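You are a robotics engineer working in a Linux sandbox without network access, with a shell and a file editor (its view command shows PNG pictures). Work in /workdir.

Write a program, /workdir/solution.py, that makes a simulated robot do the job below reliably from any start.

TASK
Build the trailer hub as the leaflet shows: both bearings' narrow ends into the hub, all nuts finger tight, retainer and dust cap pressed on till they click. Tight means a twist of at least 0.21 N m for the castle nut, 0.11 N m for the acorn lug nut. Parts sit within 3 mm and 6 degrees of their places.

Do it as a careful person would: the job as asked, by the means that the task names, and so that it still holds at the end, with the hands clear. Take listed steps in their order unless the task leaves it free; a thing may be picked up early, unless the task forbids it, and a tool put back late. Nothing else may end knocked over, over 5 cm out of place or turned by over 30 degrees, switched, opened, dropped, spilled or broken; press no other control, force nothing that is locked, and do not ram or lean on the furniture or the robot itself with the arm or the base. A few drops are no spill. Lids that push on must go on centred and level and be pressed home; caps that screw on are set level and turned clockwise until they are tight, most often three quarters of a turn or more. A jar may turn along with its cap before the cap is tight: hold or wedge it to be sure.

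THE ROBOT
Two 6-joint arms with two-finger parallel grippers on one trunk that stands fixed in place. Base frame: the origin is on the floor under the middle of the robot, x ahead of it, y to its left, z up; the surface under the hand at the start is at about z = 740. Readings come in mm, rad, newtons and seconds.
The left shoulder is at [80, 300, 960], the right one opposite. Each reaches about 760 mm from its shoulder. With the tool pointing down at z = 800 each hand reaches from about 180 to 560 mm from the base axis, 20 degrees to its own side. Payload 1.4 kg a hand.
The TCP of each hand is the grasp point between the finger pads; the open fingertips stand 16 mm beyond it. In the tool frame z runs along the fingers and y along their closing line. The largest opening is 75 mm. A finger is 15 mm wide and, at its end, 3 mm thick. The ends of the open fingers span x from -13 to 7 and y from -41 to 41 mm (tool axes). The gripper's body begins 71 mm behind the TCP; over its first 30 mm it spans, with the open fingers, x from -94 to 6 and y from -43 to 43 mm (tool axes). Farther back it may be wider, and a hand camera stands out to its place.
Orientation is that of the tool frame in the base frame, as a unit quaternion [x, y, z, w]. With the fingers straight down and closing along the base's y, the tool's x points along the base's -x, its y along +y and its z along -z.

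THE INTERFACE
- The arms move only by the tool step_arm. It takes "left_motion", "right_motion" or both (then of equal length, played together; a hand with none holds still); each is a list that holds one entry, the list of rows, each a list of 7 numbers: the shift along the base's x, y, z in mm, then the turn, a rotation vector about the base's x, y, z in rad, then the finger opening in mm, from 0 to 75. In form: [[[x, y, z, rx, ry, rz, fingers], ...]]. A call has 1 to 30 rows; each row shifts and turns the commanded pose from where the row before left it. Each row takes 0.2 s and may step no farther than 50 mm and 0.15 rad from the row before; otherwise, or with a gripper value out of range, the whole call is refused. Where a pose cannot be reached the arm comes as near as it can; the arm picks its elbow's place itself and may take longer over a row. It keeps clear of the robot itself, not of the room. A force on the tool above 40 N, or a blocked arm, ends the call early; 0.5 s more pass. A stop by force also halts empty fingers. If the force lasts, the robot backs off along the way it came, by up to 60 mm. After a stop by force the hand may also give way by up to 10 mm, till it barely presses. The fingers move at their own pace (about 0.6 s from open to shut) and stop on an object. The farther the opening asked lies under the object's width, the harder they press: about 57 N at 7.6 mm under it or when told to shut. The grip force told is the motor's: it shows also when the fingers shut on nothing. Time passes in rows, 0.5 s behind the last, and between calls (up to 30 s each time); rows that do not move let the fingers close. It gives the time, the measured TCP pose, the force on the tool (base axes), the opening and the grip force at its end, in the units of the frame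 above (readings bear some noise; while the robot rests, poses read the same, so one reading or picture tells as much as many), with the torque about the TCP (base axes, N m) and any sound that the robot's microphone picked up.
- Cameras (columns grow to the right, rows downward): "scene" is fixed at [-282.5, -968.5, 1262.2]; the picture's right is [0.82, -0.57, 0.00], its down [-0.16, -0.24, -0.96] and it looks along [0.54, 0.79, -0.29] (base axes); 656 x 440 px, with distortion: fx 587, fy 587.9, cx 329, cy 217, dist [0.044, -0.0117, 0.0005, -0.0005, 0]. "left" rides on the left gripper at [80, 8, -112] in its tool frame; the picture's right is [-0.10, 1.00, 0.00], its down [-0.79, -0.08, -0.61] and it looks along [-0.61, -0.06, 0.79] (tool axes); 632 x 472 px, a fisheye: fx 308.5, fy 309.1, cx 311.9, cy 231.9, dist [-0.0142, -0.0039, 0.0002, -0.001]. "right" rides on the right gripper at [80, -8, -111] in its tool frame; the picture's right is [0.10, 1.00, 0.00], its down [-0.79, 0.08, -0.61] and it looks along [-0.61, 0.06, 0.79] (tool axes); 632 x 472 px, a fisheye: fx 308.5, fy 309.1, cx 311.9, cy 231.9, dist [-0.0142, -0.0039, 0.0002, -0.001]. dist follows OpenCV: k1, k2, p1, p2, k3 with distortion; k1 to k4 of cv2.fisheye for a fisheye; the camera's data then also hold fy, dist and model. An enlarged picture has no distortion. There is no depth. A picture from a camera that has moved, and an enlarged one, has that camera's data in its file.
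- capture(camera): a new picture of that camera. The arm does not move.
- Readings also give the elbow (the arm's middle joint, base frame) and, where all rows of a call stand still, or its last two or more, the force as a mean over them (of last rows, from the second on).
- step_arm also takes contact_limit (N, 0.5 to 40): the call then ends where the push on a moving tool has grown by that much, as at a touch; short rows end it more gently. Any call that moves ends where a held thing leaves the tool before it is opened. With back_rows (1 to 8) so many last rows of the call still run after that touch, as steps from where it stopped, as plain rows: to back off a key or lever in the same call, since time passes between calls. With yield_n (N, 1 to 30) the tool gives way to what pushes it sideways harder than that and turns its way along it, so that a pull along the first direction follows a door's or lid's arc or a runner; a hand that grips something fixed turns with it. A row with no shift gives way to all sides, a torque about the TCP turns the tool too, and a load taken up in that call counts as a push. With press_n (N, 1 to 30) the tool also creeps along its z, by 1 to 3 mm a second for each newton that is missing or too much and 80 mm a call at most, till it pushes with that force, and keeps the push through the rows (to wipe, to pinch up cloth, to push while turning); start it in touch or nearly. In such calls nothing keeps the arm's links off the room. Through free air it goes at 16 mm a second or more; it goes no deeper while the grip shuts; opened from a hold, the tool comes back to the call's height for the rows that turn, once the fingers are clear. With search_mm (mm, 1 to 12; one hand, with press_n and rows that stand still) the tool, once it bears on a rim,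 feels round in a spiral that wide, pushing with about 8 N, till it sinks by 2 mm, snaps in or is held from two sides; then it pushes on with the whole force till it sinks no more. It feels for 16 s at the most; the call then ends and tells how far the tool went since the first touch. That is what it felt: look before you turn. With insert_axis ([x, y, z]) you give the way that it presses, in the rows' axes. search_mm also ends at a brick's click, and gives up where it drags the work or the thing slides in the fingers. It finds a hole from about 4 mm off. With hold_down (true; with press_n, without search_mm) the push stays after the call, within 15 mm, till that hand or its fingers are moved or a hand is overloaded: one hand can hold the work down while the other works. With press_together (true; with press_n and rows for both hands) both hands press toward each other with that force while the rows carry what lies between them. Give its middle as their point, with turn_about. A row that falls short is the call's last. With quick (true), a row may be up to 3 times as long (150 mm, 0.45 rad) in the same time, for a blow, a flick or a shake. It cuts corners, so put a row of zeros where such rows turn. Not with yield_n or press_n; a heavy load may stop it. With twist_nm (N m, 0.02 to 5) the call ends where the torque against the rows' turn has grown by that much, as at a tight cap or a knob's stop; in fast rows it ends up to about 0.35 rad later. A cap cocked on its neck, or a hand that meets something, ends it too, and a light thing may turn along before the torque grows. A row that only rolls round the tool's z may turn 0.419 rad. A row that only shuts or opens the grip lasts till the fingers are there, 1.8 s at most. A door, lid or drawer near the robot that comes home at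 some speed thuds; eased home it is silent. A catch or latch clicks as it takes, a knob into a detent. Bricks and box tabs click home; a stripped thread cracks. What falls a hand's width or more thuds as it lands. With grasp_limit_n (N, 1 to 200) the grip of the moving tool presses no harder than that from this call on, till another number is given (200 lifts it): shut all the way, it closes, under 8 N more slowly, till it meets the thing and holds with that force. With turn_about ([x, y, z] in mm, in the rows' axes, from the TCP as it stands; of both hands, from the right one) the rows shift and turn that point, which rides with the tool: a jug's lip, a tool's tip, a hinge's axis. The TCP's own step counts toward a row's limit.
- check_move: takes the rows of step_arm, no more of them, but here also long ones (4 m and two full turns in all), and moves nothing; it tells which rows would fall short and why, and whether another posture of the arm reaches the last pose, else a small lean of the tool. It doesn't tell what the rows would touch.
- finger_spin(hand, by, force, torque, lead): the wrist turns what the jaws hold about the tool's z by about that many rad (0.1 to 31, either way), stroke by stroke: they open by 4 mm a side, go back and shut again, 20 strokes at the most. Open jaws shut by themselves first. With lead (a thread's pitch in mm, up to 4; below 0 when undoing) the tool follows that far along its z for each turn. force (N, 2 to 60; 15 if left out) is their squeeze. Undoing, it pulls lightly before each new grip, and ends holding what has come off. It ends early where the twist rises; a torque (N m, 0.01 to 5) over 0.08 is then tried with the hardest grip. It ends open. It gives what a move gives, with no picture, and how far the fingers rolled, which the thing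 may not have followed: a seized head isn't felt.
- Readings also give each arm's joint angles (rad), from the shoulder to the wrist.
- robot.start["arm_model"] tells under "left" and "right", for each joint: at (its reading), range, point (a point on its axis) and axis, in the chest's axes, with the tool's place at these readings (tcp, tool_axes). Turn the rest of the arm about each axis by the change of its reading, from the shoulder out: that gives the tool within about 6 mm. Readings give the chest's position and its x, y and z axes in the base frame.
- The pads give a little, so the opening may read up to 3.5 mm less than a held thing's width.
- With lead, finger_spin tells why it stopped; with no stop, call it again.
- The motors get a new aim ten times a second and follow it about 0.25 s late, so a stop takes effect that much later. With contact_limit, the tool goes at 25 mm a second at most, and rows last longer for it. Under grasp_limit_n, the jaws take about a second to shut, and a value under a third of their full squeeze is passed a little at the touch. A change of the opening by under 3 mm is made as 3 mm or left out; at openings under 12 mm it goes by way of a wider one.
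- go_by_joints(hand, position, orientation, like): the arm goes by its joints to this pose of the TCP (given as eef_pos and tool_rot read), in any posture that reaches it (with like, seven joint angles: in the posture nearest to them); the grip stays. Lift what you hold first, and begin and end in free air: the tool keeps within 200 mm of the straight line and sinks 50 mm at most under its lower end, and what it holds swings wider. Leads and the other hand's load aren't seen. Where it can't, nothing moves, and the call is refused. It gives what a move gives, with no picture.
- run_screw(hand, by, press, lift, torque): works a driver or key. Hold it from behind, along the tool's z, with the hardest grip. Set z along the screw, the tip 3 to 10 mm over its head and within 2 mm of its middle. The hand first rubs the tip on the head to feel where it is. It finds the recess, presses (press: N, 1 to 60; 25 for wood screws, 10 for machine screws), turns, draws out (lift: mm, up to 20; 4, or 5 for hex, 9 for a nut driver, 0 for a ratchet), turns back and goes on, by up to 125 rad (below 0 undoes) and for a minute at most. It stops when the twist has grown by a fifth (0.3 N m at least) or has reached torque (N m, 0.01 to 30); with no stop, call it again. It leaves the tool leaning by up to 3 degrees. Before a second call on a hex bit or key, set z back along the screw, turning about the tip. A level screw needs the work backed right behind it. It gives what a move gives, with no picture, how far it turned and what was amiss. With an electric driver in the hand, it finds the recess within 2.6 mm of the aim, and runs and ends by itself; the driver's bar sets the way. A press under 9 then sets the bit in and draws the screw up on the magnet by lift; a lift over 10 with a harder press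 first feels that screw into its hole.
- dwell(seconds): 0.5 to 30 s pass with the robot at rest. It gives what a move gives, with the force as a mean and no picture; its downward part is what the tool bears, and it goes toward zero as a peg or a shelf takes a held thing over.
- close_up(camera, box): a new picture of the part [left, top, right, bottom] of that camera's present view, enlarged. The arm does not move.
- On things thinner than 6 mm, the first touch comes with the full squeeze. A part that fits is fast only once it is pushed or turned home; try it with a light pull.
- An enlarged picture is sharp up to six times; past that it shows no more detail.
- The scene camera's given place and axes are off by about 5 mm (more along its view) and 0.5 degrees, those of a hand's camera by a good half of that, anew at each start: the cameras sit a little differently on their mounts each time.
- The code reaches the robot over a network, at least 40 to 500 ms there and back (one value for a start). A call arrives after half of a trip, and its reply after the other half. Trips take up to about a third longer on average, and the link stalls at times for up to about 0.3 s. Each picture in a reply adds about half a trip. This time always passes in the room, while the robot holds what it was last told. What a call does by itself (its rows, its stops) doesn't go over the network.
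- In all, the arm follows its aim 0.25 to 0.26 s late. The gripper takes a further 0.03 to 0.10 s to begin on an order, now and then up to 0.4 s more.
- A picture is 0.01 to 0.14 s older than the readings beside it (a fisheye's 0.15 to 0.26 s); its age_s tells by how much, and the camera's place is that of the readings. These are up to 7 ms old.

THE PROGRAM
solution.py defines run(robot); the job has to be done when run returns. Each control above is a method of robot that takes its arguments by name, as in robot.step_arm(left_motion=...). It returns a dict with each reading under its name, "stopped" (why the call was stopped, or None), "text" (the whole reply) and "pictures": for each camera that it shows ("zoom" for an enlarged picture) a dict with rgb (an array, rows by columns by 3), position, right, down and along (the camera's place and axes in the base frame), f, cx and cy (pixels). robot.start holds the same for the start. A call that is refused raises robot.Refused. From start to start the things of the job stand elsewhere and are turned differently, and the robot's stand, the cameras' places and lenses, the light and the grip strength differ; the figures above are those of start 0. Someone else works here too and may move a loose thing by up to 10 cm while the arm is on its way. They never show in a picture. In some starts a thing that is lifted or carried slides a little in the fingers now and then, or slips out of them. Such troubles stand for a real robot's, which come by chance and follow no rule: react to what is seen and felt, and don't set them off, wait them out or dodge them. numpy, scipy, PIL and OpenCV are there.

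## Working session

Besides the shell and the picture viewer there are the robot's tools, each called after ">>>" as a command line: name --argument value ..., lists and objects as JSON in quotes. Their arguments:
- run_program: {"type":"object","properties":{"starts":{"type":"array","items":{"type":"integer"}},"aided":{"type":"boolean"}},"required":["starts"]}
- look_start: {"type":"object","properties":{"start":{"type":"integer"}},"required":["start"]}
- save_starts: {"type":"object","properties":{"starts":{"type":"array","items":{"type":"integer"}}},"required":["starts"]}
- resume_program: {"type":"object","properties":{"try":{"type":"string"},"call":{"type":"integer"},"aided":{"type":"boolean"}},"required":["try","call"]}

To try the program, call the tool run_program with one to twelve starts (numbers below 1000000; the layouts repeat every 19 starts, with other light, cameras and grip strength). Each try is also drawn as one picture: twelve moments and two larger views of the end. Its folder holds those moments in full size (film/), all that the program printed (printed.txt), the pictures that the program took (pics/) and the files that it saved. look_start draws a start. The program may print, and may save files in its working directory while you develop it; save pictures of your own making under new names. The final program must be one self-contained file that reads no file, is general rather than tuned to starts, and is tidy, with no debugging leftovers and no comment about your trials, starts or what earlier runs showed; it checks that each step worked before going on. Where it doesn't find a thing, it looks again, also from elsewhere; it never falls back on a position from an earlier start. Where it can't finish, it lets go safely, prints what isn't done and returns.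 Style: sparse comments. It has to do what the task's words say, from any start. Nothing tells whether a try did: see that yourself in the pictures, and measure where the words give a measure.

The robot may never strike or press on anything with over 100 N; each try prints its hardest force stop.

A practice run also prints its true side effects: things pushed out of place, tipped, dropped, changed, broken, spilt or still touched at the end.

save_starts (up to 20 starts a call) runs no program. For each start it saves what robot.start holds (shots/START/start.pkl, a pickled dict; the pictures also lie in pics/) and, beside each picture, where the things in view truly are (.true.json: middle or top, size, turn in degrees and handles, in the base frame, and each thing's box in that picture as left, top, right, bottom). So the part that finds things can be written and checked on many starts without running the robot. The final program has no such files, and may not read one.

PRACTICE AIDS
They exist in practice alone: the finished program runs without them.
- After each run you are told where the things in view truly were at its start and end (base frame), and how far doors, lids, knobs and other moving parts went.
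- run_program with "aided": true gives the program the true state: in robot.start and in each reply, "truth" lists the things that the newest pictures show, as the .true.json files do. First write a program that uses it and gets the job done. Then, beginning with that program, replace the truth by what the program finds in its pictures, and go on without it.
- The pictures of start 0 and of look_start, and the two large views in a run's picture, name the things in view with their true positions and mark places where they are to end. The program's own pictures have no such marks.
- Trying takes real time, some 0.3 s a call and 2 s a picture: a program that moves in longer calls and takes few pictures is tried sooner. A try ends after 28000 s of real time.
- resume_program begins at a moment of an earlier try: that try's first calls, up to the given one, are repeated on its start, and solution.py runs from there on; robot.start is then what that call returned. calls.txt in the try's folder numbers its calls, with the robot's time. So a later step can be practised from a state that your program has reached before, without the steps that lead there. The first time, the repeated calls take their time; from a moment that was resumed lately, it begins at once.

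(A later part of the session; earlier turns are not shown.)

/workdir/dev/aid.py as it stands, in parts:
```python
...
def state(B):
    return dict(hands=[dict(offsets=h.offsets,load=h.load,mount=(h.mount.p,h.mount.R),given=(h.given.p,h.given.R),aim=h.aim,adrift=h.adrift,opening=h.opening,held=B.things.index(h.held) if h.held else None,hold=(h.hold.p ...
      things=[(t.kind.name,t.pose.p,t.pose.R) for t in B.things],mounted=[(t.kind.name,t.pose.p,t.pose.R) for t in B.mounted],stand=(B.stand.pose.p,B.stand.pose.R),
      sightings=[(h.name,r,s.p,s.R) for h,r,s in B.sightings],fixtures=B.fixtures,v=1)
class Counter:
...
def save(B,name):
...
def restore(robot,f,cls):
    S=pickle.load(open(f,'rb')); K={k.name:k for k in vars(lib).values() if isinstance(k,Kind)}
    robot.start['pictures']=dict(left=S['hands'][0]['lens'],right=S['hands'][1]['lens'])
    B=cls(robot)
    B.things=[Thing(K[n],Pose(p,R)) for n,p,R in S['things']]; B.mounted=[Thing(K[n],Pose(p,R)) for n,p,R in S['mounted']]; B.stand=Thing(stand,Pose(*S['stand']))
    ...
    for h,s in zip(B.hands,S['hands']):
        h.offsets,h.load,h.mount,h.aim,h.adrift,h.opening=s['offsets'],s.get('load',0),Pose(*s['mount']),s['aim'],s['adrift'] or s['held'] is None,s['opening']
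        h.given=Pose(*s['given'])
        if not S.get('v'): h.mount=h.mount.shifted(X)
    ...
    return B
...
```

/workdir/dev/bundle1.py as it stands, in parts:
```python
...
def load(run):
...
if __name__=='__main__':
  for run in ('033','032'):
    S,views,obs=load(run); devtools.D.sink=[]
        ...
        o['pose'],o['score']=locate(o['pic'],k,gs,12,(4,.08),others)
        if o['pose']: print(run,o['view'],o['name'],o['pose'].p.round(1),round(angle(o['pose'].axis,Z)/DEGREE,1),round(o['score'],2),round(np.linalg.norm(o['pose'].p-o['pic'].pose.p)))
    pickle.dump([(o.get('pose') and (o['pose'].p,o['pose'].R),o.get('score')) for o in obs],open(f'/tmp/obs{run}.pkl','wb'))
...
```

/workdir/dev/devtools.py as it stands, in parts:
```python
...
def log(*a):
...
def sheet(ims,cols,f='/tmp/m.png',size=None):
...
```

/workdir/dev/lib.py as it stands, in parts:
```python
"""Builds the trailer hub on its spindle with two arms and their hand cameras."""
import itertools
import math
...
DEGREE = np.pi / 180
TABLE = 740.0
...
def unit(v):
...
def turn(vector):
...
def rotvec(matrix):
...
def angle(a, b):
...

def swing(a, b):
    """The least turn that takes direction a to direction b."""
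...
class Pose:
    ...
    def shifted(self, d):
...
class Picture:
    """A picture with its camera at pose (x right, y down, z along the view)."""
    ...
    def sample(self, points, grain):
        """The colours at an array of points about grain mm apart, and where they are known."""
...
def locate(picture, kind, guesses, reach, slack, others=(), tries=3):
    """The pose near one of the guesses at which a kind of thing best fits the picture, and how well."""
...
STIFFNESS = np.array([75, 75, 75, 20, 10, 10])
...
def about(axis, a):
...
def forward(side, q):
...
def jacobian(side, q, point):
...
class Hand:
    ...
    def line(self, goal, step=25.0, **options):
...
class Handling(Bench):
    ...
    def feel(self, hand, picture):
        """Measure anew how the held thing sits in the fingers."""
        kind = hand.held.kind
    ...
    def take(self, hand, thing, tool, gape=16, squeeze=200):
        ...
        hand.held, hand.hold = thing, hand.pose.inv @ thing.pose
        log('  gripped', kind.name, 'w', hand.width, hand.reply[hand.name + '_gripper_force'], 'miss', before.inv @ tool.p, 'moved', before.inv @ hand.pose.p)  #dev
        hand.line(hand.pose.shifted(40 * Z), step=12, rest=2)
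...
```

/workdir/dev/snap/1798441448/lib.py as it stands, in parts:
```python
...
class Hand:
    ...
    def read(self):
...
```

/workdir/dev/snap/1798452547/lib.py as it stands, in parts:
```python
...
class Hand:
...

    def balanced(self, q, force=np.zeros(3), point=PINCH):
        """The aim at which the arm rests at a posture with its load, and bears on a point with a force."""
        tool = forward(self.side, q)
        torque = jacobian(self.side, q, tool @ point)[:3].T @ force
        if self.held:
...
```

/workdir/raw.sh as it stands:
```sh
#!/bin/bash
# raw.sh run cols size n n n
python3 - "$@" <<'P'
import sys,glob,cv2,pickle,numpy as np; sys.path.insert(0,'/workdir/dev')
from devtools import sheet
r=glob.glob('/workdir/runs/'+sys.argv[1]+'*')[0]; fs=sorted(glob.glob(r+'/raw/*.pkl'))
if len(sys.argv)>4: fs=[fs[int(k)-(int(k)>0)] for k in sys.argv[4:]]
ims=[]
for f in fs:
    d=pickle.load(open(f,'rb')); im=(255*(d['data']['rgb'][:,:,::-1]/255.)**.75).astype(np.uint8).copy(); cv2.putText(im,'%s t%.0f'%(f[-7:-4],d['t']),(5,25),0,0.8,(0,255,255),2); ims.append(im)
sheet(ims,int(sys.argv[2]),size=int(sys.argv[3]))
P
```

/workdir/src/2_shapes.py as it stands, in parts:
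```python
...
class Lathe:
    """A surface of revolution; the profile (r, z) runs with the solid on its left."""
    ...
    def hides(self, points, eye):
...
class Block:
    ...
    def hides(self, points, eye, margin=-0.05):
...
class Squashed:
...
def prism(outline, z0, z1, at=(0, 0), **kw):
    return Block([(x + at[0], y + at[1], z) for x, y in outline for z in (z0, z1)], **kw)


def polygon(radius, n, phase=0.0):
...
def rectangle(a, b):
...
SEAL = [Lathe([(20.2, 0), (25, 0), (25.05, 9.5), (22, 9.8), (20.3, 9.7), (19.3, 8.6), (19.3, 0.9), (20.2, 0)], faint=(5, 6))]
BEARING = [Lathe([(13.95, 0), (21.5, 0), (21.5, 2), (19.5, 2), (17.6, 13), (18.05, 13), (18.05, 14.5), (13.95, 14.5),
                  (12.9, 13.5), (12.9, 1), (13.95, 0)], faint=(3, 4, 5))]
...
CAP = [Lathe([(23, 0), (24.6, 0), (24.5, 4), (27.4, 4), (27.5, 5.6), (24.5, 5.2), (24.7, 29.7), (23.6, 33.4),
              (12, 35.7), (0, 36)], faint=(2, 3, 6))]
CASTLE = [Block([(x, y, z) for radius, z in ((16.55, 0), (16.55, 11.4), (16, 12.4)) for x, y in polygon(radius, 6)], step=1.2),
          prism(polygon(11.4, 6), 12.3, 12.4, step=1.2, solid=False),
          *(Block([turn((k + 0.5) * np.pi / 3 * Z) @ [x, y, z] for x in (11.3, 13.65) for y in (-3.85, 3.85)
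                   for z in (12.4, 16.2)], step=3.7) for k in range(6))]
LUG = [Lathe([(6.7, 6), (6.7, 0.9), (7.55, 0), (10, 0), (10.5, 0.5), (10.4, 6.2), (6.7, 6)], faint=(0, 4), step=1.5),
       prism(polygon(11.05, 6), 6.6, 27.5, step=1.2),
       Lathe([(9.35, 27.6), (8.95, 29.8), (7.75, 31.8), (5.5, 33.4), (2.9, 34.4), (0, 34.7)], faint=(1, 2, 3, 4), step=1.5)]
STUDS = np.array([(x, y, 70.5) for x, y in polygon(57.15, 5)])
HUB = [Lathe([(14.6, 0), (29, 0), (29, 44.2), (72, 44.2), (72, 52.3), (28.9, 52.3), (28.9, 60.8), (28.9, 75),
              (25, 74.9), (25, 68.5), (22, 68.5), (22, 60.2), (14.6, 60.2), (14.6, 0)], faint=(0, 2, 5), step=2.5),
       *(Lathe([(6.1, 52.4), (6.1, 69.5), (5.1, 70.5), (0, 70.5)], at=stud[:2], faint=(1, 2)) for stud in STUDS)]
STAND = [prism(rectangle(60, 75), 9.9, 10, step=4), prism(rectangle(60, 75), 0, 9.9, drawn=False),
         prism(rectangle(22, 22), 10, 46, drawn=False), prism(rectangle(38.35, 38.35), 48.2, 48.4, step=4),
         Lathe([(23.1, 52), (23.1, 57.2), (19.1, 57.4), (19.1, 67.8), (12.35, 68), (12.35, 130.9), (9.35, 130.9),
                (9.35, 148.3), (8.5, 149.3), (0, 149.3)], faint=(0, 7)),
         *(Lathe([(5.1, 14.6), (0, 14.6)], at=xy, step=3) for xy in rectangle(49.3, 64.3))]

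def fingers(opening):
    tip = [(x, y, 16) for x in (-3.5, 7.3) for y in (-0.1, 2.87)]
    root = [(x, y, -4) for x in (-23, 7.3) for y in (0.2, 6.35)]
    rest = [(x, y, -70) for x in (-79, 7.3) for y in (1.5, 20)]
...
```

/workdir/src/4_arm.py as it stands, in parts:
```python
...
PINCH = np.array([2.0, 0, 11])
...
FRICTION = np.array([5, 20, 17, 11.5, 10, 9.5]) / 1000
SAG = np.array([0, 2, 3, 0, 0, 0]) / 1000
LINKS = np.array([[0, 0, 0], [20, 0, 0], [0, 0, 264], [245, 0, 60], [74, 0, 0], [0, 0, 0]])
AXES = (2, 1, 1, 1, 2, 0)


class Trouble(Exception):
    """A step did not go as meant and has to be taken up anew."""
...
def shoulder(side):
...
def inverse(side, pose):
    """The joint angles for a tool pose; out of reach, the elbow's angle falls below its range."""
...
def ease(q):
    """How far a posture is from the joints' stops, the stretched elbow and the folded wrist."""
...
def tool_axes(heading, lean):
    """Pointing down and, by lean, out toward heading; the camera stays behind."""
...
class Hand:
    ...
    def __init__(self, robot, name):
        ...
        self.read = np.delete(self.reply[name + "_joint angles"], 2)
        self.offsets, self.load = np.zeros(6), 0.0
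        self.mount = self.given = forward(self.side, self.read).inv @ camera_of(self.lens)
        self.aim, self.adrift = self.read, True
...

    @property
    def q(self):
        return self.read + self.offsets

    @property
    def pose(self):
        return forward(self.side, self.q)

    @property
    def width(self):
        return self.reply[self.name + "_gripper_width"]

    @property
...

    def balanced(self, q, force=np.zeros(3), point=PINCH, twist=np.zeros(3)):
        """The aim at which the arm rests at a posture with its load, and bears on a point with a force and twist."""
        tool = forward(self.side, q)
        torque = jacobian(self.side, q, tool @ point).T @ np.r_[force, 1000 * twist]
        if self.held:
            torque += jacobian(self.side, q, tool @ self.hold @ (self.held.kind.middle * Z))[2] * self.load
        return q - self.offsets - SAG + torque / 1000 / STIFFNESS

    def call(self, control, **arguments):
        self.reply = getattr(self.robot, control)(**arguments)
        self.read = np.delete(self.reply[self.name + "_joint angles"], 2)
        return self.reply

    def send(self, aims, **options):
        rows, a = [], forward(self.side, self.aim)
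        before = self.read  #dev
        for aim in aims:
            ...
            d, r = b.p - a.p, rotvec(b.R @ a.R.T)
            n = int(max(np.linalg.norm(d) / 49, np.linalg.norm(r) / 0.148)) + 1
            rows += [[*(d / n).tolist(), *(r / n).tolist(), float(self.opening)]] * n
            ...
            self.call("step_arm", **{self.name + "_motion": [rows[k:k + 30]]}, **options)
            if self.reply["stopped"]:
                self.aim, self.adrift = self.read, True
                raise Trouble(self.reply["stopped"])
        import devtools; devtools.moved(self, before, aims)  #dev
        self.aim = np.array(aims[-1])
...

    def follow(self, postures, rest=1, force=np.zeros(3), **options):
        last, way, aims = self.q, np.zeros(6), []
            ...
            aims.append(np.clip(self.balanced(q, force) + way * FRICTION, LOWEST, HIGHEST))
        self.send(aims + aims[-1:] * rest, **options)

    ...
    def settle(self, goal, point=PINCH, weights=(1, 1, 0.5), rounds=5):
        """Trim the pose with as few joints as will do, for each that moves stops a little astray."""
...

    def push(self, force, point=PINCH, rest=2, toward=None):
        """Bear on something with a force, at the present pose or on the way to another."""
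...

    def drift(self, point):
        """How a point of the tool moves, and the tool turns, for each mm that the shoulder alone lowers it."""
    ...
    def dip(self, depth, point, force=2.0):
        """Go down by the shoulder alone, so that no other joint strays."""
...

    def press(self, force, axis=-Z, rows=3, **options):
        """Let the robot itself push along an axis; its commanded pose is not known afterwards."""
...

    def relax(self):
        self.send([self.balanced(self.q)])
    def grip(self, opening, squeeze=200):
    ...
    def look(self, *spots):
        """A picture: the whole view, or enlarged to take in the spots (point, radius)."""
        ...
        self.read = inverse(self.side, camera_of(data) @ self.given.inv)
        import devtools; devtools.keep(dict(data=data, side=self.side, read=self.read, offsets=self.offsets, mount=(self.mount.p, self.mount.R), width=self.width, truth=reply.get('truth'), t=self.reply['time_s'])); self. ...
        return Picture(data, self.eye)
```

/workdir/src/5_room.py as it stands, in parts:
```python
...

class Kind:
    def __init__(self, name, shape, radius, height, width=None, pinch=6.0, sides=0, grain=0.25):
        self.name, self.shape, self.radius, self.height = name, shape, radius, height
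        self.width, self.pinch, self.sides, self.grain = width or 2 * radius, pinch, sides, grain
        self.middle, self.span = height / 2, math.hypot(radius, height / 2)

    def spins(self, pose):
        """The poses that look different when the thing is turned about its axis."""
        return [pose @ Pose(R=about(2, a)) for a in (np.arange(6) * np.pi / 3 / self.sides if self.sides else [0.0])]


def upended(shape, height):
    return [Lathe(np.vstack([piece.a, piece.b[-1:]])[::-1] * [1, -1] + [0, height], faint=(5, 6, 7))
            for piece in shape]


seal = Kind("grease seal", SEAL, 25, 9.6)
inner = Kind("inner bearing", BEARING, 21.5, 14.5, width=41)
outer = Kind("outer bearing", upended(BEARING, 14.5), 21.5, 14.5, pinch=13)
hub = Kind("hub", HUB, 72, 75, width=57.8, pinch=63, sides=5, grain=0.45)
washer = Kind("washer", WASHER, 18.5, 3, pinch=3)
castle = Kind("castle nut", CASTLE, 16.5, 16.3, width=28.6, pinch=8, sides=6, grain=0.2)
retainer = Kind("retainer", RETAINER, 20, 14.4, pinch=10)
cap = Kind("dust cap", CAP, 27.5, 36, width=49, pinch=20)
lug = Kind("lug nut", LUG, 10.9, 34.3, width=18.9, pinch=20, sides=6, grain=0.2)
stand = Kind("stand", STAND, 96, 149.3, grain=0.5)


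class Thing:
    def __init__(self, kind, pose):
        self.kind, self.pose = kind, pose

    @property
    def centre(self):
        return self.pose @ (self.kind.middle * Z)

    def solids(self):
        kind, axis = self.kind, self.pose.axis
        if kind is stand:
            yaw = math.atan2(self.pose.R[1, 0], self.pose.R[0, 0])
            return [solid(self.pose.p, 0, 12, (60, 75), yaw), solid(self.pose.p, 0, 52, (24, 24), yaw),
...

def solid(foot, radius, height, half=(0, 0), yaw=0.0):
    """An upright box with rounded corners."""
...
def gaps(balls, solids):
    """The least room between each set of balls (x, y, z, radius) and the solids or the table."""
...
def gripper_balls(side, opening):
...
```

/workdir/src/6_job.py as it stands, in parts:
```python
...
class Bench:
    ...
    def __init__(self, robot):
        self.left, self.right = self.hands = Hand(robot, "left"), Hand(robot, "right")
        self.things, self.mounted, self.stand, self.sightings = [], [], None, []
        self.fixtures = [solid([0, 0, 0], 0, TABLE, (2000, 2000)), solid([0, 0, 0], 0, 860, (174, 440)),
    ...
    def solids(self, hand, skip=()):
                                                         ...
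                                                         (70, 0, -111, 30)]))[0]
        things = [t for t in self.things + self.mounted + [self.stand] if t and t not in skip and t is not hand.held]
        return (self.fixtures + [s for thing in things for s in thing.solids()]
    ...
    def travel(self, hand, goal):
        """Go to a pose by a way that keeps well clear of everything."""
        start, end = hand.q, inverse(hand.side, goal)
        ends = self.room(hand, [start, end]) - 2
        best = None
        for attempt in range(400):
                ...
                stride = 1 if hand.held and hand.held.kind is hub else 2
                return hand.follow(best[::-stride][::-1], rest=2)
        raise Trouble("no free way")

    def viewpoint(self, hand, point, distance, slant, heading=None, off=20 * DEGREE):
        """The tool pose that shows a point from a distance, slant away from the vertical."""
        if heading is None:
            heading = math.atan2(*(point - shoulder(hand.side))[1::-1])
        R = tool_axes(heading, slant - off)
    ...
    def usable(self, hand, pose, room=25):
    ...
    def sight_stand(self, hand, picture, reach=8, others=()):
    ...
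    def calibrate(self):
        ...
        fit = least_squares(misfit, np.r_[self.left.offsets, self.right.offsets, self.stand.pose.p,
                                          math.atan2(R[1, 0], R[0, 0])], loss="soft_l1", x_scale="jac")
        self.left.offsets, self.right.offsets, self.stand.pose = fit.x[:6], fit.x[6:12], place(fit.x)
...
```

```bash
cd /workdir && sed -i "s/for run in ('033','032'):/for run in sys.argv[1:]:/; s/if o\['pose'\]: print/if 0: print/" dev/bundle1.py && python3 dev/bundle1.py 040 && python3 dev/bundle2.py 040 && python3 - <<'E'
import sys; sys.path.insert(0,'dev')
from lib import *; from mv import load
np.set_printoptions(precision=1,suppress=True,linewidth=200)
M=load('runs/040_start2/moves.pkl'); E=[];A=[];Bb=[]
for m in M:
    s=m['side']; T=forward(s,m['read']); J=jacobian(s,m['read'],T.p); tq=-J.T@np.r_[m['force'],1000*m['torque']]/1000
    A.append(tq); Bb.append(m['aims'][-1]-m['read'])
A,Bb=np.array(A),np.array(Bb)
for j in range(6):
    c=np.polyfit(A[:,j],Bb[:,j],1); print(j,'K',1/c[0],'bias',c[1]*1e3,'res',np.std(Bb[:,j]-np.polyval(c,A[:,j]))*1e3, 'res nominal',np.mean(Bb[:,j]-A[:,j]/STIFFNESS[j])*1e3,np.std(Bb[:,j]-A[:,j]/STIFFNESS[j])*1e3)
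E
./raw.sh 040 2 640 1 2
```

```text
rms 0.32277609865988816
('040', 'washer') [ 343.69 -141.03  755.95] tilt 0.6 depth bias % 0.34 +- 1.15
('040', 'outer bearing') [ 259.19 -123.51  748.68] tilt 0.6 depth bias % 0.64 +- 0.75
('040', 'retainer') [ 563.02 -101.44  735.65] tilt 0.7 depth bias % 0.60 +- 0.36
('040', 'inner bearing') [331.13 -42.8  747.55] tilt 0.6 depth bias % 0.32 +- 0.37

 inner bearing: 0[12.9,1.0] +0.01,-0.26; 0[12.9,13.5] -0.06,+0.02; 0[13.95,0.0] -0.07,-0.09; 0[13.95,14.5] -0.10,+0.12; 0[18.05,13.0] -0.23,+0.05; 0[18.05,14.5] -0.13,+0.10; 0[21.5,0.0] -0.14,-0.07; 0[21.5,2.0] -0.10,+0.09; 
 outer bearing: 0[12.9,1.0] -0.02,-0.15; 0[12.9,13.5] -0.06,-0.03; 0[13.95,14.5] -0.09,+0.08; 0[18.05,0.0] -0.14,+0.05; 0[21.5,12.5] -0.20,+0.00; 0[21.5,14.5] -0.18,+0.06; 
 retainer: 0['wall',1] -0.11; 0[10.0,13.0] -0.05,-0.42; 0[10.0,14.4] -0.12,+0.21; 0[19.65,14.4] -0.24,+0.22; 0[20.0,0.0] -0.17,-0.06; 0[20.0,14.0] -0.17,-0.06; 
 washer: 0['wall',1] +0.07; 0[10.0,0.0] -0.13,-0.08; 0[10.0,3.0] -0.08,-0.08; 0[18.5,0.0] +0.00,+0.24; 0[18.5,3.0] -0.40,-0.07; 
0 K 89.65598610375646 bias -2.196064867346741 res 4.553353562567941 res nominal -2.3177316088539928 4.586041735470714
1 K -184.21103527056505 bias 12.826378888211405 res 15.03096228151461 res nominal 11.611354471786846 16.909363592760585
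2 K 57.47826914850502 bias -2.550505125029636 res 9.034367550105568 res nominal -2.912181091870897 9.493109591430223
3 K -100.69922340819626 bias -2.4168899543373104 res 9.82118081356516 res nominal 7.510232577982647 32.879006861172414
4 K -12.557924199332556 bias -0.2941629341675048 res 7.849924224664087 res nominal 2.3457801618442713 18.971239293398995
5 K 12.778201096491907 bias -0.5424358961077296 res 8.971786741685026 res nominal -0.5674778441940412 9.232827111951377
```

View /tmp/m.png

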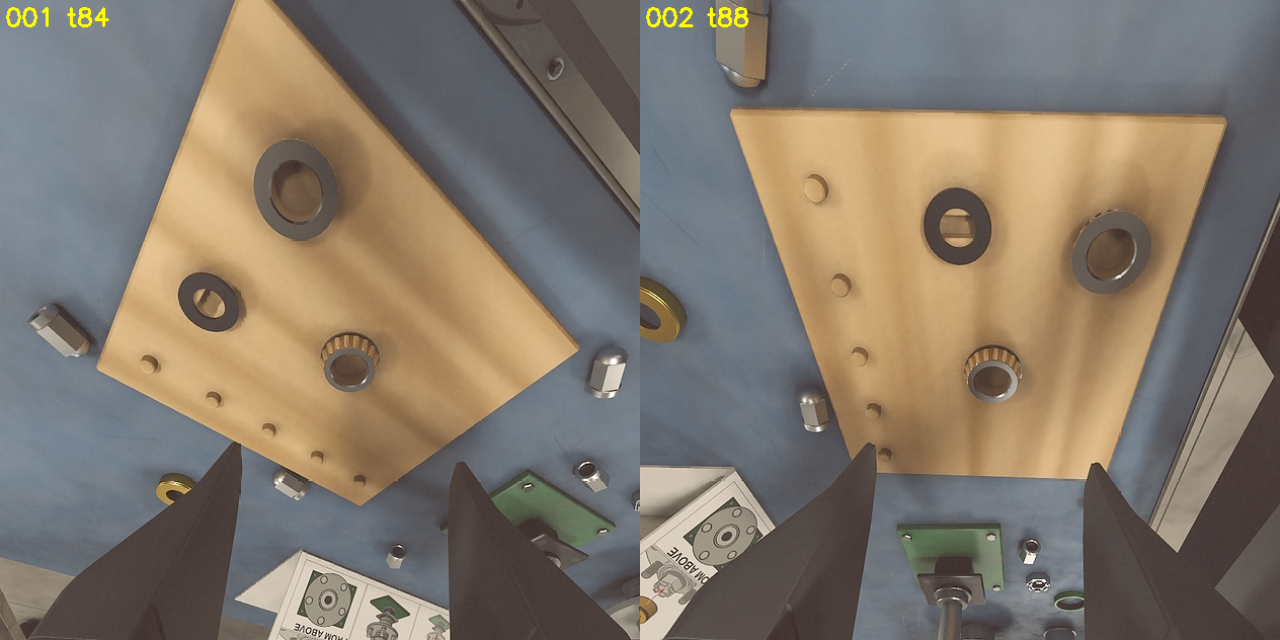

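```bash
cd /workdir && python3 - <<'E'
s=open('src/2_shapes.py').read()
a=s.index('BEARING = '); b=s.index('CAP = ')
s=s[:a]+'''BEARING = [Lathe([(13.87, 0), (21.35, 0), (21.35, 2.1), (19.5, 2.1), (17.5, 13), (17.9, 13), (17.9, 14.6), (13.87, 14.6),
                  (12.85, 13.55), (12.85, 0.95), (13.87, 0)], faint=(3, 4, 5))]
WASHER = [Lathe([(9.9, 0), (18.5, 0), (18.55, 2.5), (18.1, 2.9), (9.9, 2.9), (9.9, 0)], faint=(2,))]
RETAINER = [Lathe([(17.5, 0), (19.85, 0), (19.85, 14), (19.42, 14.6), (9.9, 14.6), (9.9, 12.8), (17.5, 12.8), (17.5, 0)],
                  faint=(2, 5, 6))]
'''+s[b:]
s=s.replace("upended(BEARING, 14.5)","upended(BEARING, 14.6)")
open('src/2_shapes.py','w').write(s)
s=open('src/5_room.py').read().replace("upended(BEARING, 14.5)","upended(BEARING, 14.6)"); open('src/5_room.py','w').write(s)
E
python3 build.py; python3 dev/bundle1.py 040 && python3 dev/bundle2.py 040 | head -5; python3 - <<'E'
import sys,json,glob,pickle; sys.path.insert(0,'dev')
from lib import *; from devtools import sheet
for n in (0,2,5,9):
    T={}
    for f in glob.glob(f'shots/{n}/pics/*.true.json'):
        d=json.load(open(f)); d=d if isinstance(d,list) else d['things']
        for t in d: T[(t['name'],tuple(t['centre']))]=t
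    b=[t for t in T.values() if 'board' in t['name']][0]; R=about(2,b['yaw']*DEGREE)
    print(n,b['yaw'],b.get('size'),[(t['name'][:8],(R.T@(np.array(t['centre'])-b['centre'])).round()) for t in T.values() if 'washer' in t['name'] or ('bearing' in t['name'] and t['tilt']>120)])
ims=[]
for k in (1,2):
    d=pickle.load(open(f'runs/040_start2/raw/00{k}.pkl','rb')); P=Picture(d['data'],forward(-1,d['read']+d['offsets'])@Pose(*d['mount']))
    R=about(2,-94*DEGREE); u,v=np.meshgrid(np.arange(-160,160,.5),np.arange(160,-160,-.5))
    rgb,_=P.sample(np.dstack([u,v,0*u])@R.T+[344,-54,748],.5); rgb=rgb[:,:,::-1].copy()
    for g in range(-150,151,50): cv2.line(rgb,(320+2*g,0),(320+2*g,640),(0,0,255)); cv2.line(rgb,(0,320+2*g),(640,320+2*g),(0,0,255))
    ims.append(rgb)
sheet(ims,2)
E
```

```text
rms 0.31812539910503673
('040', 'washer') [ 343.67 -141.    756.13] tilt 0.6 depth bias % -0.16 +- 0.92
('040', 'outer bearing') [ 259.3  -123.49  748.77] tilt 0.6 depth bias % 0.32 +- 0.58
('040', 'retainer') [ 562.67 -101.48  735.79] tilt 0.7 depth bias % 0.21 +- 0.22
('040', 'inner bearing') [331.13 -42.9  747.67] tilt 0.6 depth bias % -0.05 +- 0.27
0 -90.0 [260.0, 240.0, 18.0] [('tapered ', array([ 75., -75.,   8.])), ('spindle ', array([85., 10., 10.]))]
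2 -94.0 [260.0, 240.0, 18.0] [('tapered ', array([ 74., -76.,   8.])), ('spindle ', array([86.,  9., 10.]))]
5 -83.0 [260.0, 240.0, 18.0] [('tapered ', array([ 74., -76.,   8.])), ('spindle ', array([85., 10., 10.]))]
9 -92.0 [260.0, 240.0, 18.0] [('tapered ', array([ 76., -74.,   8.])), ('spindle ', array([85., 11., 10.]))]
```

View /tmp/m.png

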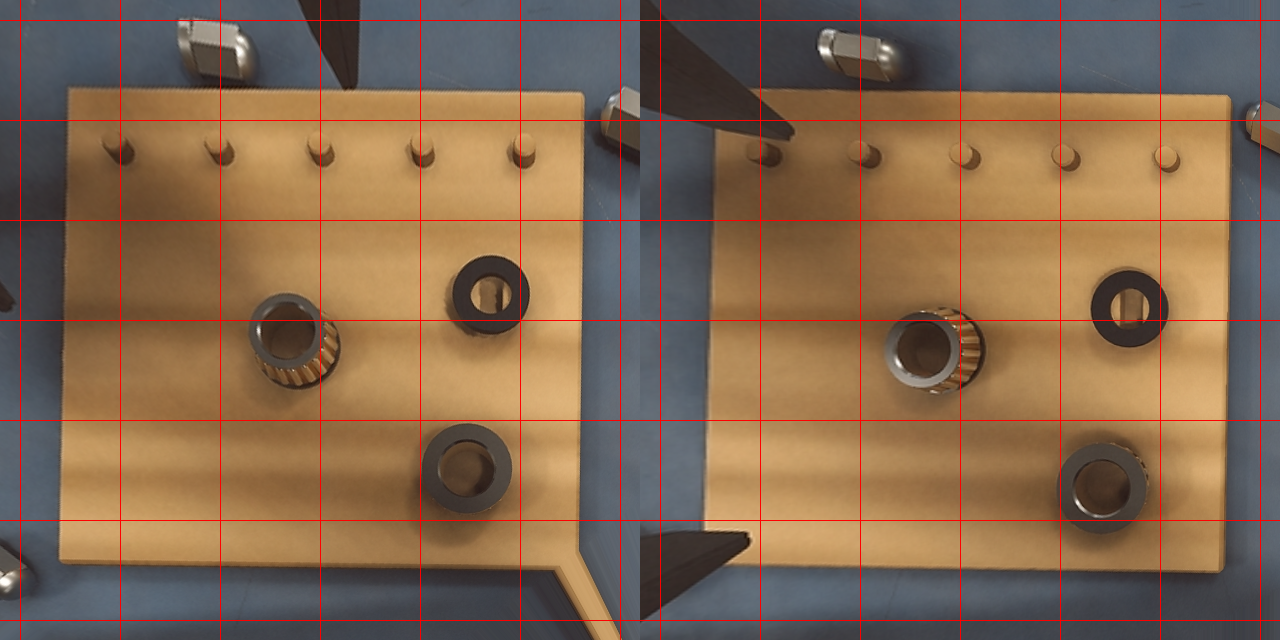

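```bash
cd /workdir && cat runs/024_start2/solution.py | tail -16; grep -v "settle\|travel" runs/024_start2/log.txt | cut -c1-170 | head -40; ./raw.sh 024 3 400 1 2 3
```

```text
    h.look((T@(135*Z),55)); h.relax()
    release(B,h,50); h.look((T@(135*Z),55)); tell(vars(h),'bearing','wheel hub')
    save(B,'outeron')
    t=find(B,washer); B.take(h,t,choose(B,h,t,[162,133],[0,10,20,30],want=10))
    bring(B,h,[162,140]); T=B.align(h,sight,spot,153,.7)
    for z,s in ((143,4),(136,4)): B.lower(h,T,z,s); tell(h.reply,'washer')
    h.look((T@(135*Z),55)); h.relax()
    release(B,h,50); h.look((T@(135*Z),55)); tell(vars(h),'washer')
    save(B,'washeron')
    t=find(B,castle); B.take(h,t,choose(B,h,t,[162,135],[0,10,20,30],want=0))
    bring(B,h,[162,140]); T=B.align(h,sight,spot,152,.7)
    save(B,'castleabove')
    for z,s in ((144,3),): B.lower(h,T,z,s); tell(h.reply,'castle')
    h.look((T@(145*Z),45))
    h.call('finger_spin',hand='left',by=12,force=15,torque=0.3,lead=1.5); log(h.reply['text']); tell(h.reply,'castle')
    h.look((T@(145*Z),45))
 180.9 bring [ 0.17  0.29  1.47  1.2   1.56 -0.02] [40.   21.63 16.35]
 198.2   lower to 95 at [ 1.34 -0.45 94.84] F [-0.6  0.3 -6.8] w 57.90 None []
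 198.2    truth alloy wheel hub [399.0, 250.0, 868.0] yaw 113.00 tilt 0 [830.0, 906.0]
 200.1   lower to 75 at [-0.2  -0.22 75.04] F [ 1.2  0.9 -7.3] w 57.90 None []
 200.1    truth alloy wheel hub [397.0, 250.0, 849.0] yaw 113.00 tilt 0 [811.0, 887.0]
 201.8   lower to 64 at [ 0.61  0.14 69.21] F [ 0.2 -0.2 -0.5] w 57.90 None []
 201.8    truth alloy wheel hub [398.0, 251.0, 843.0] yaw 113.00 tilt 0 [806.0, 881.0]
 203.9   lower to 52 at [ 2.02  0.18 59.54] F [ 0.5 -0.7  1.6] w 57.90 None []
 203.9    truth alloy wheel hub [399.0, 251.0, 834.0] yaw 113.00 tilt 0 [797.0, 872.0]
 206.7 released 
 208.8    truth hub grease seal [400.0, 250.0, 801.0] yaw -13.00 tilt 0 [796.0, 806.0]
 208.8    truth alloy wheel hub [399.0, 251.0, 834.0] yaw 113.00 tilt 0 [797.0, 872.0]
 208.8   see hub [-3.41 -0.03 -1.89] z 798.16 tilt 0.16 0.80
 208.8 [-1.81 -0.56 58.3 ]
 208.8 SAVED hubon after call 16
 208.8 choose outer bearing (np.float64(10.0), array([16.85, 28.85, 40.  , 40.  ], dtype=float32), array([1.1 , 0.93, 1.3 , 0.75, 1.6 , 0.16]))
 214.7   see outer bearing [ -7.96 -14.61   7.01] z 756.76 tilt 1.20 0.75
 216.5   see outer bearing [-1.23 -0.47  1.06] z 757.81 tilt 1.46 0.80
 223.4   gripped outer bearing w 40.60 52.90 miss [0.12 0.55 1.27] moved [-0.4   0.1  -0.16]
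 225.2   lifted w 40.60 [-0.1  0.5 -2. ]
```

View /tmp/m.png

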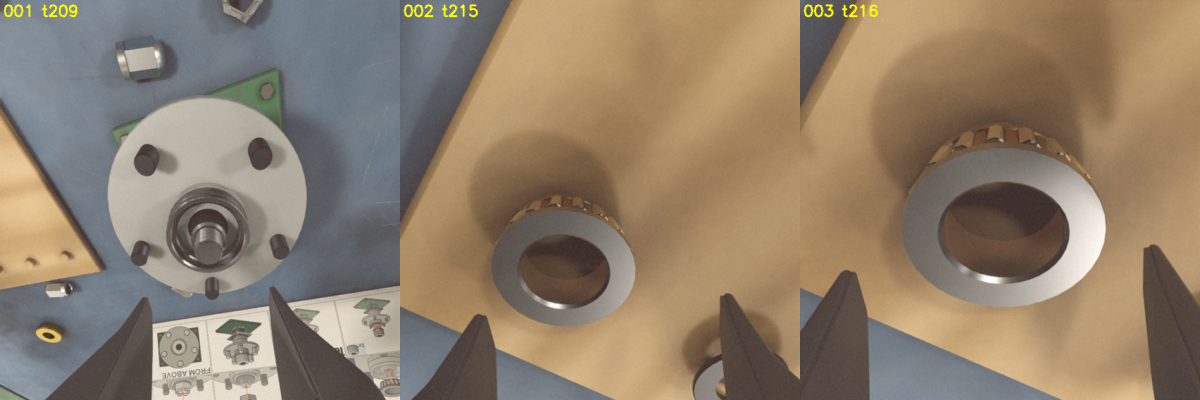

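```bash
cd /workdir && mkdir -p dev/old && cp -r src dev/old/src_a && python3 - <<'E'
def sub(f,a,b):
    s=open(f).read(); assert a in s,(f,a); open(f,'w').write(s.replace(a,b))
sub('src/2_shapes.py','''

def fingers(opening):''','''PEGS = [(x, 85) for x in range(-100, 101, 50)]
BOARD = [prism(rectangle(130, 120), 9.9, 10, step=6), prism(rectangle(130, 120), 0, 9.9, drawn=False),
         *(Lathe([(5.6, 10), (5.6, 18), (0, 18)], at=xy, step=1.5) for xy in PEGS)]


def fingers(opening):''')
f='src/4_arm.py'
sub(f,'''        self.offsets, self.load = np.zeros(6), 0.0
''','''        self.offsets, self.local, self.heard = np.zeros(6), np.zeros(6), []
''')
sub(f,'''        return self.read + self.offsets
''','''        return self.read + self.offsets + self.local
''')
sub(f,'''    @property
    def force(self):
        return np.array(self.reply[self.name + "_ft_force"])
''','''    @property
    def force(self):  #dev
        return np.array(self.reply[self.name + "_ft_force"])  #dev

    @property
    def part(self):
        return self.pose @ self.hold

    def register(self, seen, known):
        """Bend the joints' offsets, for the work at this spot, so that a point is seen where it is known to be."""
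        self.local = self.local + np.linalg.solve(jacobian(self.side, self.q, seen), np.r_[known - seen, 0, 0, 0])
''')
sub(f,"    @property\n    def force(self):  #dev","    @property  #dev\n    def force(self):  #dev")
sub(f,'''[2] * self.load
        return q - self.offsets - SAG''','''[2] * self.held.kind.weight
        return q - self.offsets - self.local - SAG''')
sub(f,'''point=PINCH, twist=np.zeros(3)):
        """The aim at which the arm rests at a posture with its load, and bears on a point with a force and twist."""
        tool = forward(self.side, q)
        torque = jacobian(self.side, q, tool @ point).T @ np.r_[force, 1000 * twist]''','''point=PINCH):
        """The aim at which the arm rests at a posture with its load, and bears on a point with a force."""
        tool = forward(self.side, q)
        torque = jacobian(self.side, q, tool @ point)[:3].T @ force''')
sub(f,'''        self.read = np.delete(self.reply[self.name + "_joint angles"], 2)
        return self.reply
''','''        self.read = np.delete(self.reply[self.name + "_joint angles"], 2)
        self.heard += [line for line in self.reply["text"].splitlines() if line.startswith("heard")]
        odd = [l for l in self.reply['text'].splitlines() if not l.startswith(('time_s', 'left_', 'right_', 'chest', 'truth'))]  #dev
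        if odd: log('   !', odd)  #dev
''')
sub(f,'''        rows, a = [], forward(self.side, self.aim)
''','''        rows, a, pace = [], forward(self.side, self.aim), 3 if options.get("quick") else 1
''')
sub(f,"n = int(max(np.linalg.norm(d) / 49, np.linalg.norm(r) / 0.148)) + 1","n = int(max(np.linalg.norm(d) / 49, np.linalg.norm(r) / 0.148) / pace) + 1")
sub(f,'''            if self.reply["stopped"]:
                self.aim, self.adrift = self.read, True
                raise Trouble(self.reply["stopped"])
''','''            if self.reply["stopped"] or "short" in self.reply["text"]:
                self.aim, self.adrift = self.read, True
                raise Trouble(self.reply["stopped"] or "the arm fell short")
''')
sub(f,"def follow(self, postures, rest=1, force=np.zeros(3), **options):","def follow(self, postures, wait=0, rest=2, force=np.zeros(3), **options):")
sub(f,"self.send(aims + aims[-1:] * rest, **options)","self.send([self.balanced(self.q)] * wait + aims + aims[-1:] * rest, **options)")
a=open(f).read(); i=a.index('    def push(self'); j=a.index('    def drift(')
a=a[:i]+'''    def push(self, force, point):
        """Bear down on something with a force."""
        give = np.linalg.solve(jacobian(self.side, self.q, self.pose @ point), np.r_[-Z, 0, 0, 0])
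        start, end = self.aim, self.balanced(self.q, -force * Z, point) + FRICTION * np.tanh(give / 0.0007)
        self.send([(start + end) / 2, end, end, end])

'''+a[j:]
i=a.index('    def press(self'); j=a.index('    def relax(')
a=a[:i]+a[j:]
a=a.replace("offsets=self.offsets, mount","offsets=self.offsets + self.local, mount")
open(f,'w').write(a)

f='src/5_room.py'
a=open(f).read(); i=a.index('class Kind'); j=a.index('def solid(foot')
a=a[:i]+'''class Kind:
    def __init__(self, name, shape, radius, height, width=None, pinch=6.0, sides=0, grain=0.25, weight=0.0):
        self.name, self.shape, self.radius, self.height = name, shape, radius, height
        self.width, self.pinch, self.sides, self.grain = width or 2 * radius, pinch, sides, grain
        self.middle, self.span, self.weight = height / 2, math.hypot(radius, height / 2), weight

    def spins(self, pose):
        """The poses that look different when the thing is turned about its axis."""
        return [pose @ Pose(R=about(2, a)) for a in (np.arange(6) * np.pi / 3 / self.sides if self.sides else [0.0])]

    def nearest(self, pose, like):
        """Of the poses that look the same, the one most like another."""
        if not self.sides:
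            return Pose(pose.p, swing(like.axis, pose.axis) @ like.R)
        return max((pose @ Pose(R=about(2, 2 * np.pi * k / self.sides)) for k in range(self.sides)),
                   key=lambda same: same.R[:, 0] @ like.R[:, 0])

    def posed(self, centre, axis, spin=0.0):
        """The pose with this middle and axis; unspun, its y is level."""
        R = about(2, bearing_of(axis)) @ about(1, angle(axis, Z)) @ about(2, spin)
        return Pose(centre - self.middle * R[:, 2], R)

    def rise(self, axis):
        """How high the middle lies over the lowest point."""
        return self.middle * abs(axis[2]) + self.radius * math.hypot(*axis[:2])


def upended(shape, height):
    return [Lathe(np.vstack([piece.a, piece.b[-1:]])[::-1] * [1, -1] + [0, height], faint=(5, 6, 7))
            for piece in shape]


seal = Kind("grease seal", SEAL, 25, 9.6)
inner = Kind("inner bearing", BEARING, 21.4, 14.6)
outer = Kind("outer bearing", upended(BEARING, 14.6), 21.4, 14.6, pinch=14.5)
hub = Kind("hub", HUB, 72, 75, width=57.8, pinch=63, sides=5, grain=0.45, weight=7)
washer = Kind("washer", WASHER, 18.5, 2.9, pinch=3)
castle = Kind("castle nut", CASTLE, 16.5, 16.2, width=28.6, pinch=8, sides=6, grain=0.2)
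retainer = Kind("retainer", RETAINER, 19.9, 14.6, pinch=10)
cap = Kind("dust cap", CAP, 27.5, 36, width=49, pinch=20)
lug = Kind("lug nut", LUG, 11, 34.7, width=19.1, pinch=20, sides=6, grain=0.2)
stand = Kind("stand", STAND, 96, 149.3, sides=2, grain=0.5)
board = Kind("board", BOARD, 177, 18, sides=1, grain=0.8)


class Thing:
    def __init__(self, kind, pose):
        self.kind, self.pose = kind, pose

    @property
    def centre(self):
        return self.pose @ (self.kind.middle * Z)

    def solids(self):
        kind, axis, p, yaw = self.kind, self.pose.axis, self.pose.p, bearing_of(self.pose.R[:, 0])
        if kind is stand:
            return [solid(p, 0, 10, (60, 75), yaw), solid(p, 0, 52, (24, 24), yaw), solid(p + 44 * Z, 0, 7, (39, 39), yaw),
                    solid(p, 23.2, 58), solid(p, 19.1, 68), solid(p, 12.5, 131), solid(p, 9.4, 149.3),
                    *(solid(self.pose @ [x, y, 0], 6, 15) for x, y in rectangle(49.3, 64.3))]
        if kind is board:
            return [solid(p, 0, 10, (130, 120), yaw), solid(self.pose @ [85, 10, 0], 0, 18, (5, 13), yaw),
                    *(solid(self.pose @ [x, y, 0], 6, 18) for x, y in PEGS)]
        if kind is hub and axis[2] > 0.97:
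            return [solid(p, 29, 75), solid(p + 44 * Z, 72, 9), *(solid(top - 18 * Z, 6.5, 18) for top in self.pose @ STUDS)]
        level, rise = math.hypot(*axis[:2]), kind.rise(axis)
        if level > 0.8:
            return [solid(self.centre - rise * Z, 0, 2 * rise, (kind.middle, kind.radius), bearing_of(axis))]
        radius = kind.width / 2 if kind is cap and self.pose.p[2] > TABLE + 100 else kind.radius
        return [solid(self.centre - rise * Z, radius + kind.middle * level / 2, 2 * rise)]


'''+a[j:]
open(f,'w').write(a)
sub('src/1_geometry.py','''def swing(a, b):''','''def bearing_of(v):
    return math.atan2(v[1], v[0])


def wrapped(a):
    return (a + np.pi) % (2 * np.pi) - np.pi


def swing(a, b):''')
f='src/6_job.py'
sub(f,"self.things, self.mounted, self.stand, self.sightings = [], [], None, []","self.things, self.mounted, self.sightings = [], [], []\n        self.stand = self.board = self.hub = None")
sub(f,"self.mounted + [self.stand] if","self.mounted + [self.stand, self.board] if")
sub(f,'''        start, end = hand.q, inverse(hand.side, goal)
        ends = self.room(hand, [start, end]) - 2
''','''        hand.local = np.zeros(6)
        start, end = hand.q, inverse(hand.side, goal)
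        ends = self.room(hand, [start, end]) - 2
''')
sub(f,"return hand.follow(best[::-stride][::-1], rest=2)","return hand.follow(best[::-stride][::-1])")
sub(f,'''    def viewpoint(self''','''    def make_way(self, hand):
        """Draw the other arm back and to its side."""
        other = self.right if hand is self.left else self.left
        parked = forward(other.side, PARKED)
        if np.linalg.norm(other.pose.p - parked.p) > 40:
            self.travel(other, parked)

    def ground(self, point):
        """The height of the table, the board or the stand's plate under a point."""
        for thing, half in ((self.board, (130, 120)), (self.stand, (60, 75))):
            if thing and (abs(thing.pose.inv @ point)[:2] < half).all():
                return TABLE + 10
        return TABLE

    def viewpoint(self''')
sub(f,"heading = math.atan2(*(point - shoulder(hand.side))[1::-1])","heading = bearing_of(point - shoulder(hand.side))")
sub(f,"math.atan2(R[1, 0], R[0, 0])]","bearing_of(R[:, 0])]")
sub('src/4_arm.py',"AXES = (2, 1, 1, 1, 2, 0)\n","AXES = (2, 1, 1, 1, 2, 0)\nPARKED = np.array([-0.5, -0.35, 1.6, 0.9, 1.57, 0])\n")
E
cat > src/7_skills.py <<'E'
# ---------------------------------------------------------------- taking and setting down

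LEANS = np.r_[-175:180:10, -90, 0, 90, 180] * DEGREE
GAPE = 14


class Missing(Trouble):
    """A thing is not where it was believed to be."""


def lean_of(hold):
    """How far the tool leans from the axis of what it holds, in whole steps of five degrees."""
    return 5 * round(math.atan2(-hold.axis[0], -hold.axis[2]) / DEGREE / 5)


def comfort(postures):
    return 0.4 * abs(postures[0][5]) + 4 * max(0, 0.35 - ease(postures).min())


class Handling(Bench):
    def grasps(self, hand, thing, suits=lambda lean: True):
        """The free grasps of a thing as (cost, tool pose), with the jaws square to its sides."""
        kind, axis = thing.kind, thing.pose.axis
        lying = abs(axis[2]) < 0.6
        frame = thing.pose.R if kind.sides == 6 else kind.posed(thing.centre, axis).R
        step = 20 if kind.sides != 6 else 30 if lying else 60
        point, tools = thing.pose @ (kind.pinch * Z), []
        for lean in (lean for lean in LEANS if suits(round(lean / DEGREE))):
            for R in (frame @ tool_axes(a * DEGREE, lean) for a in range(0, 360, step)):
                if R[2, 2] < -0.55 and abs(R[2, 1]) < (0.3 if lying else 0.65):
                    tool = Pose(point - R @ PINCH, R)
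                    if min(ease(inverse(hand.side, tool.shifted(h * Z))) for h in (0, 45)) > 0.04:
                        tools.append(tool)
        if not tools:
            return []
        opening = self.gape(thing)
        flat = kind is washer and not lying and thing.pose.p[2] < self.ground(thing.centre) + 4
        floor = self.ground(thing.centre) + (0.3 if flat else 1.8)
        tips = gripper_balls(hand.side, opening)[:12]
        tools = [tool.shifted(np.clip(floor - ((tool @ tips[:, :3])[:, 2] - tips[:, 3]).min(), 0, 8) * Z) for tool in tools]
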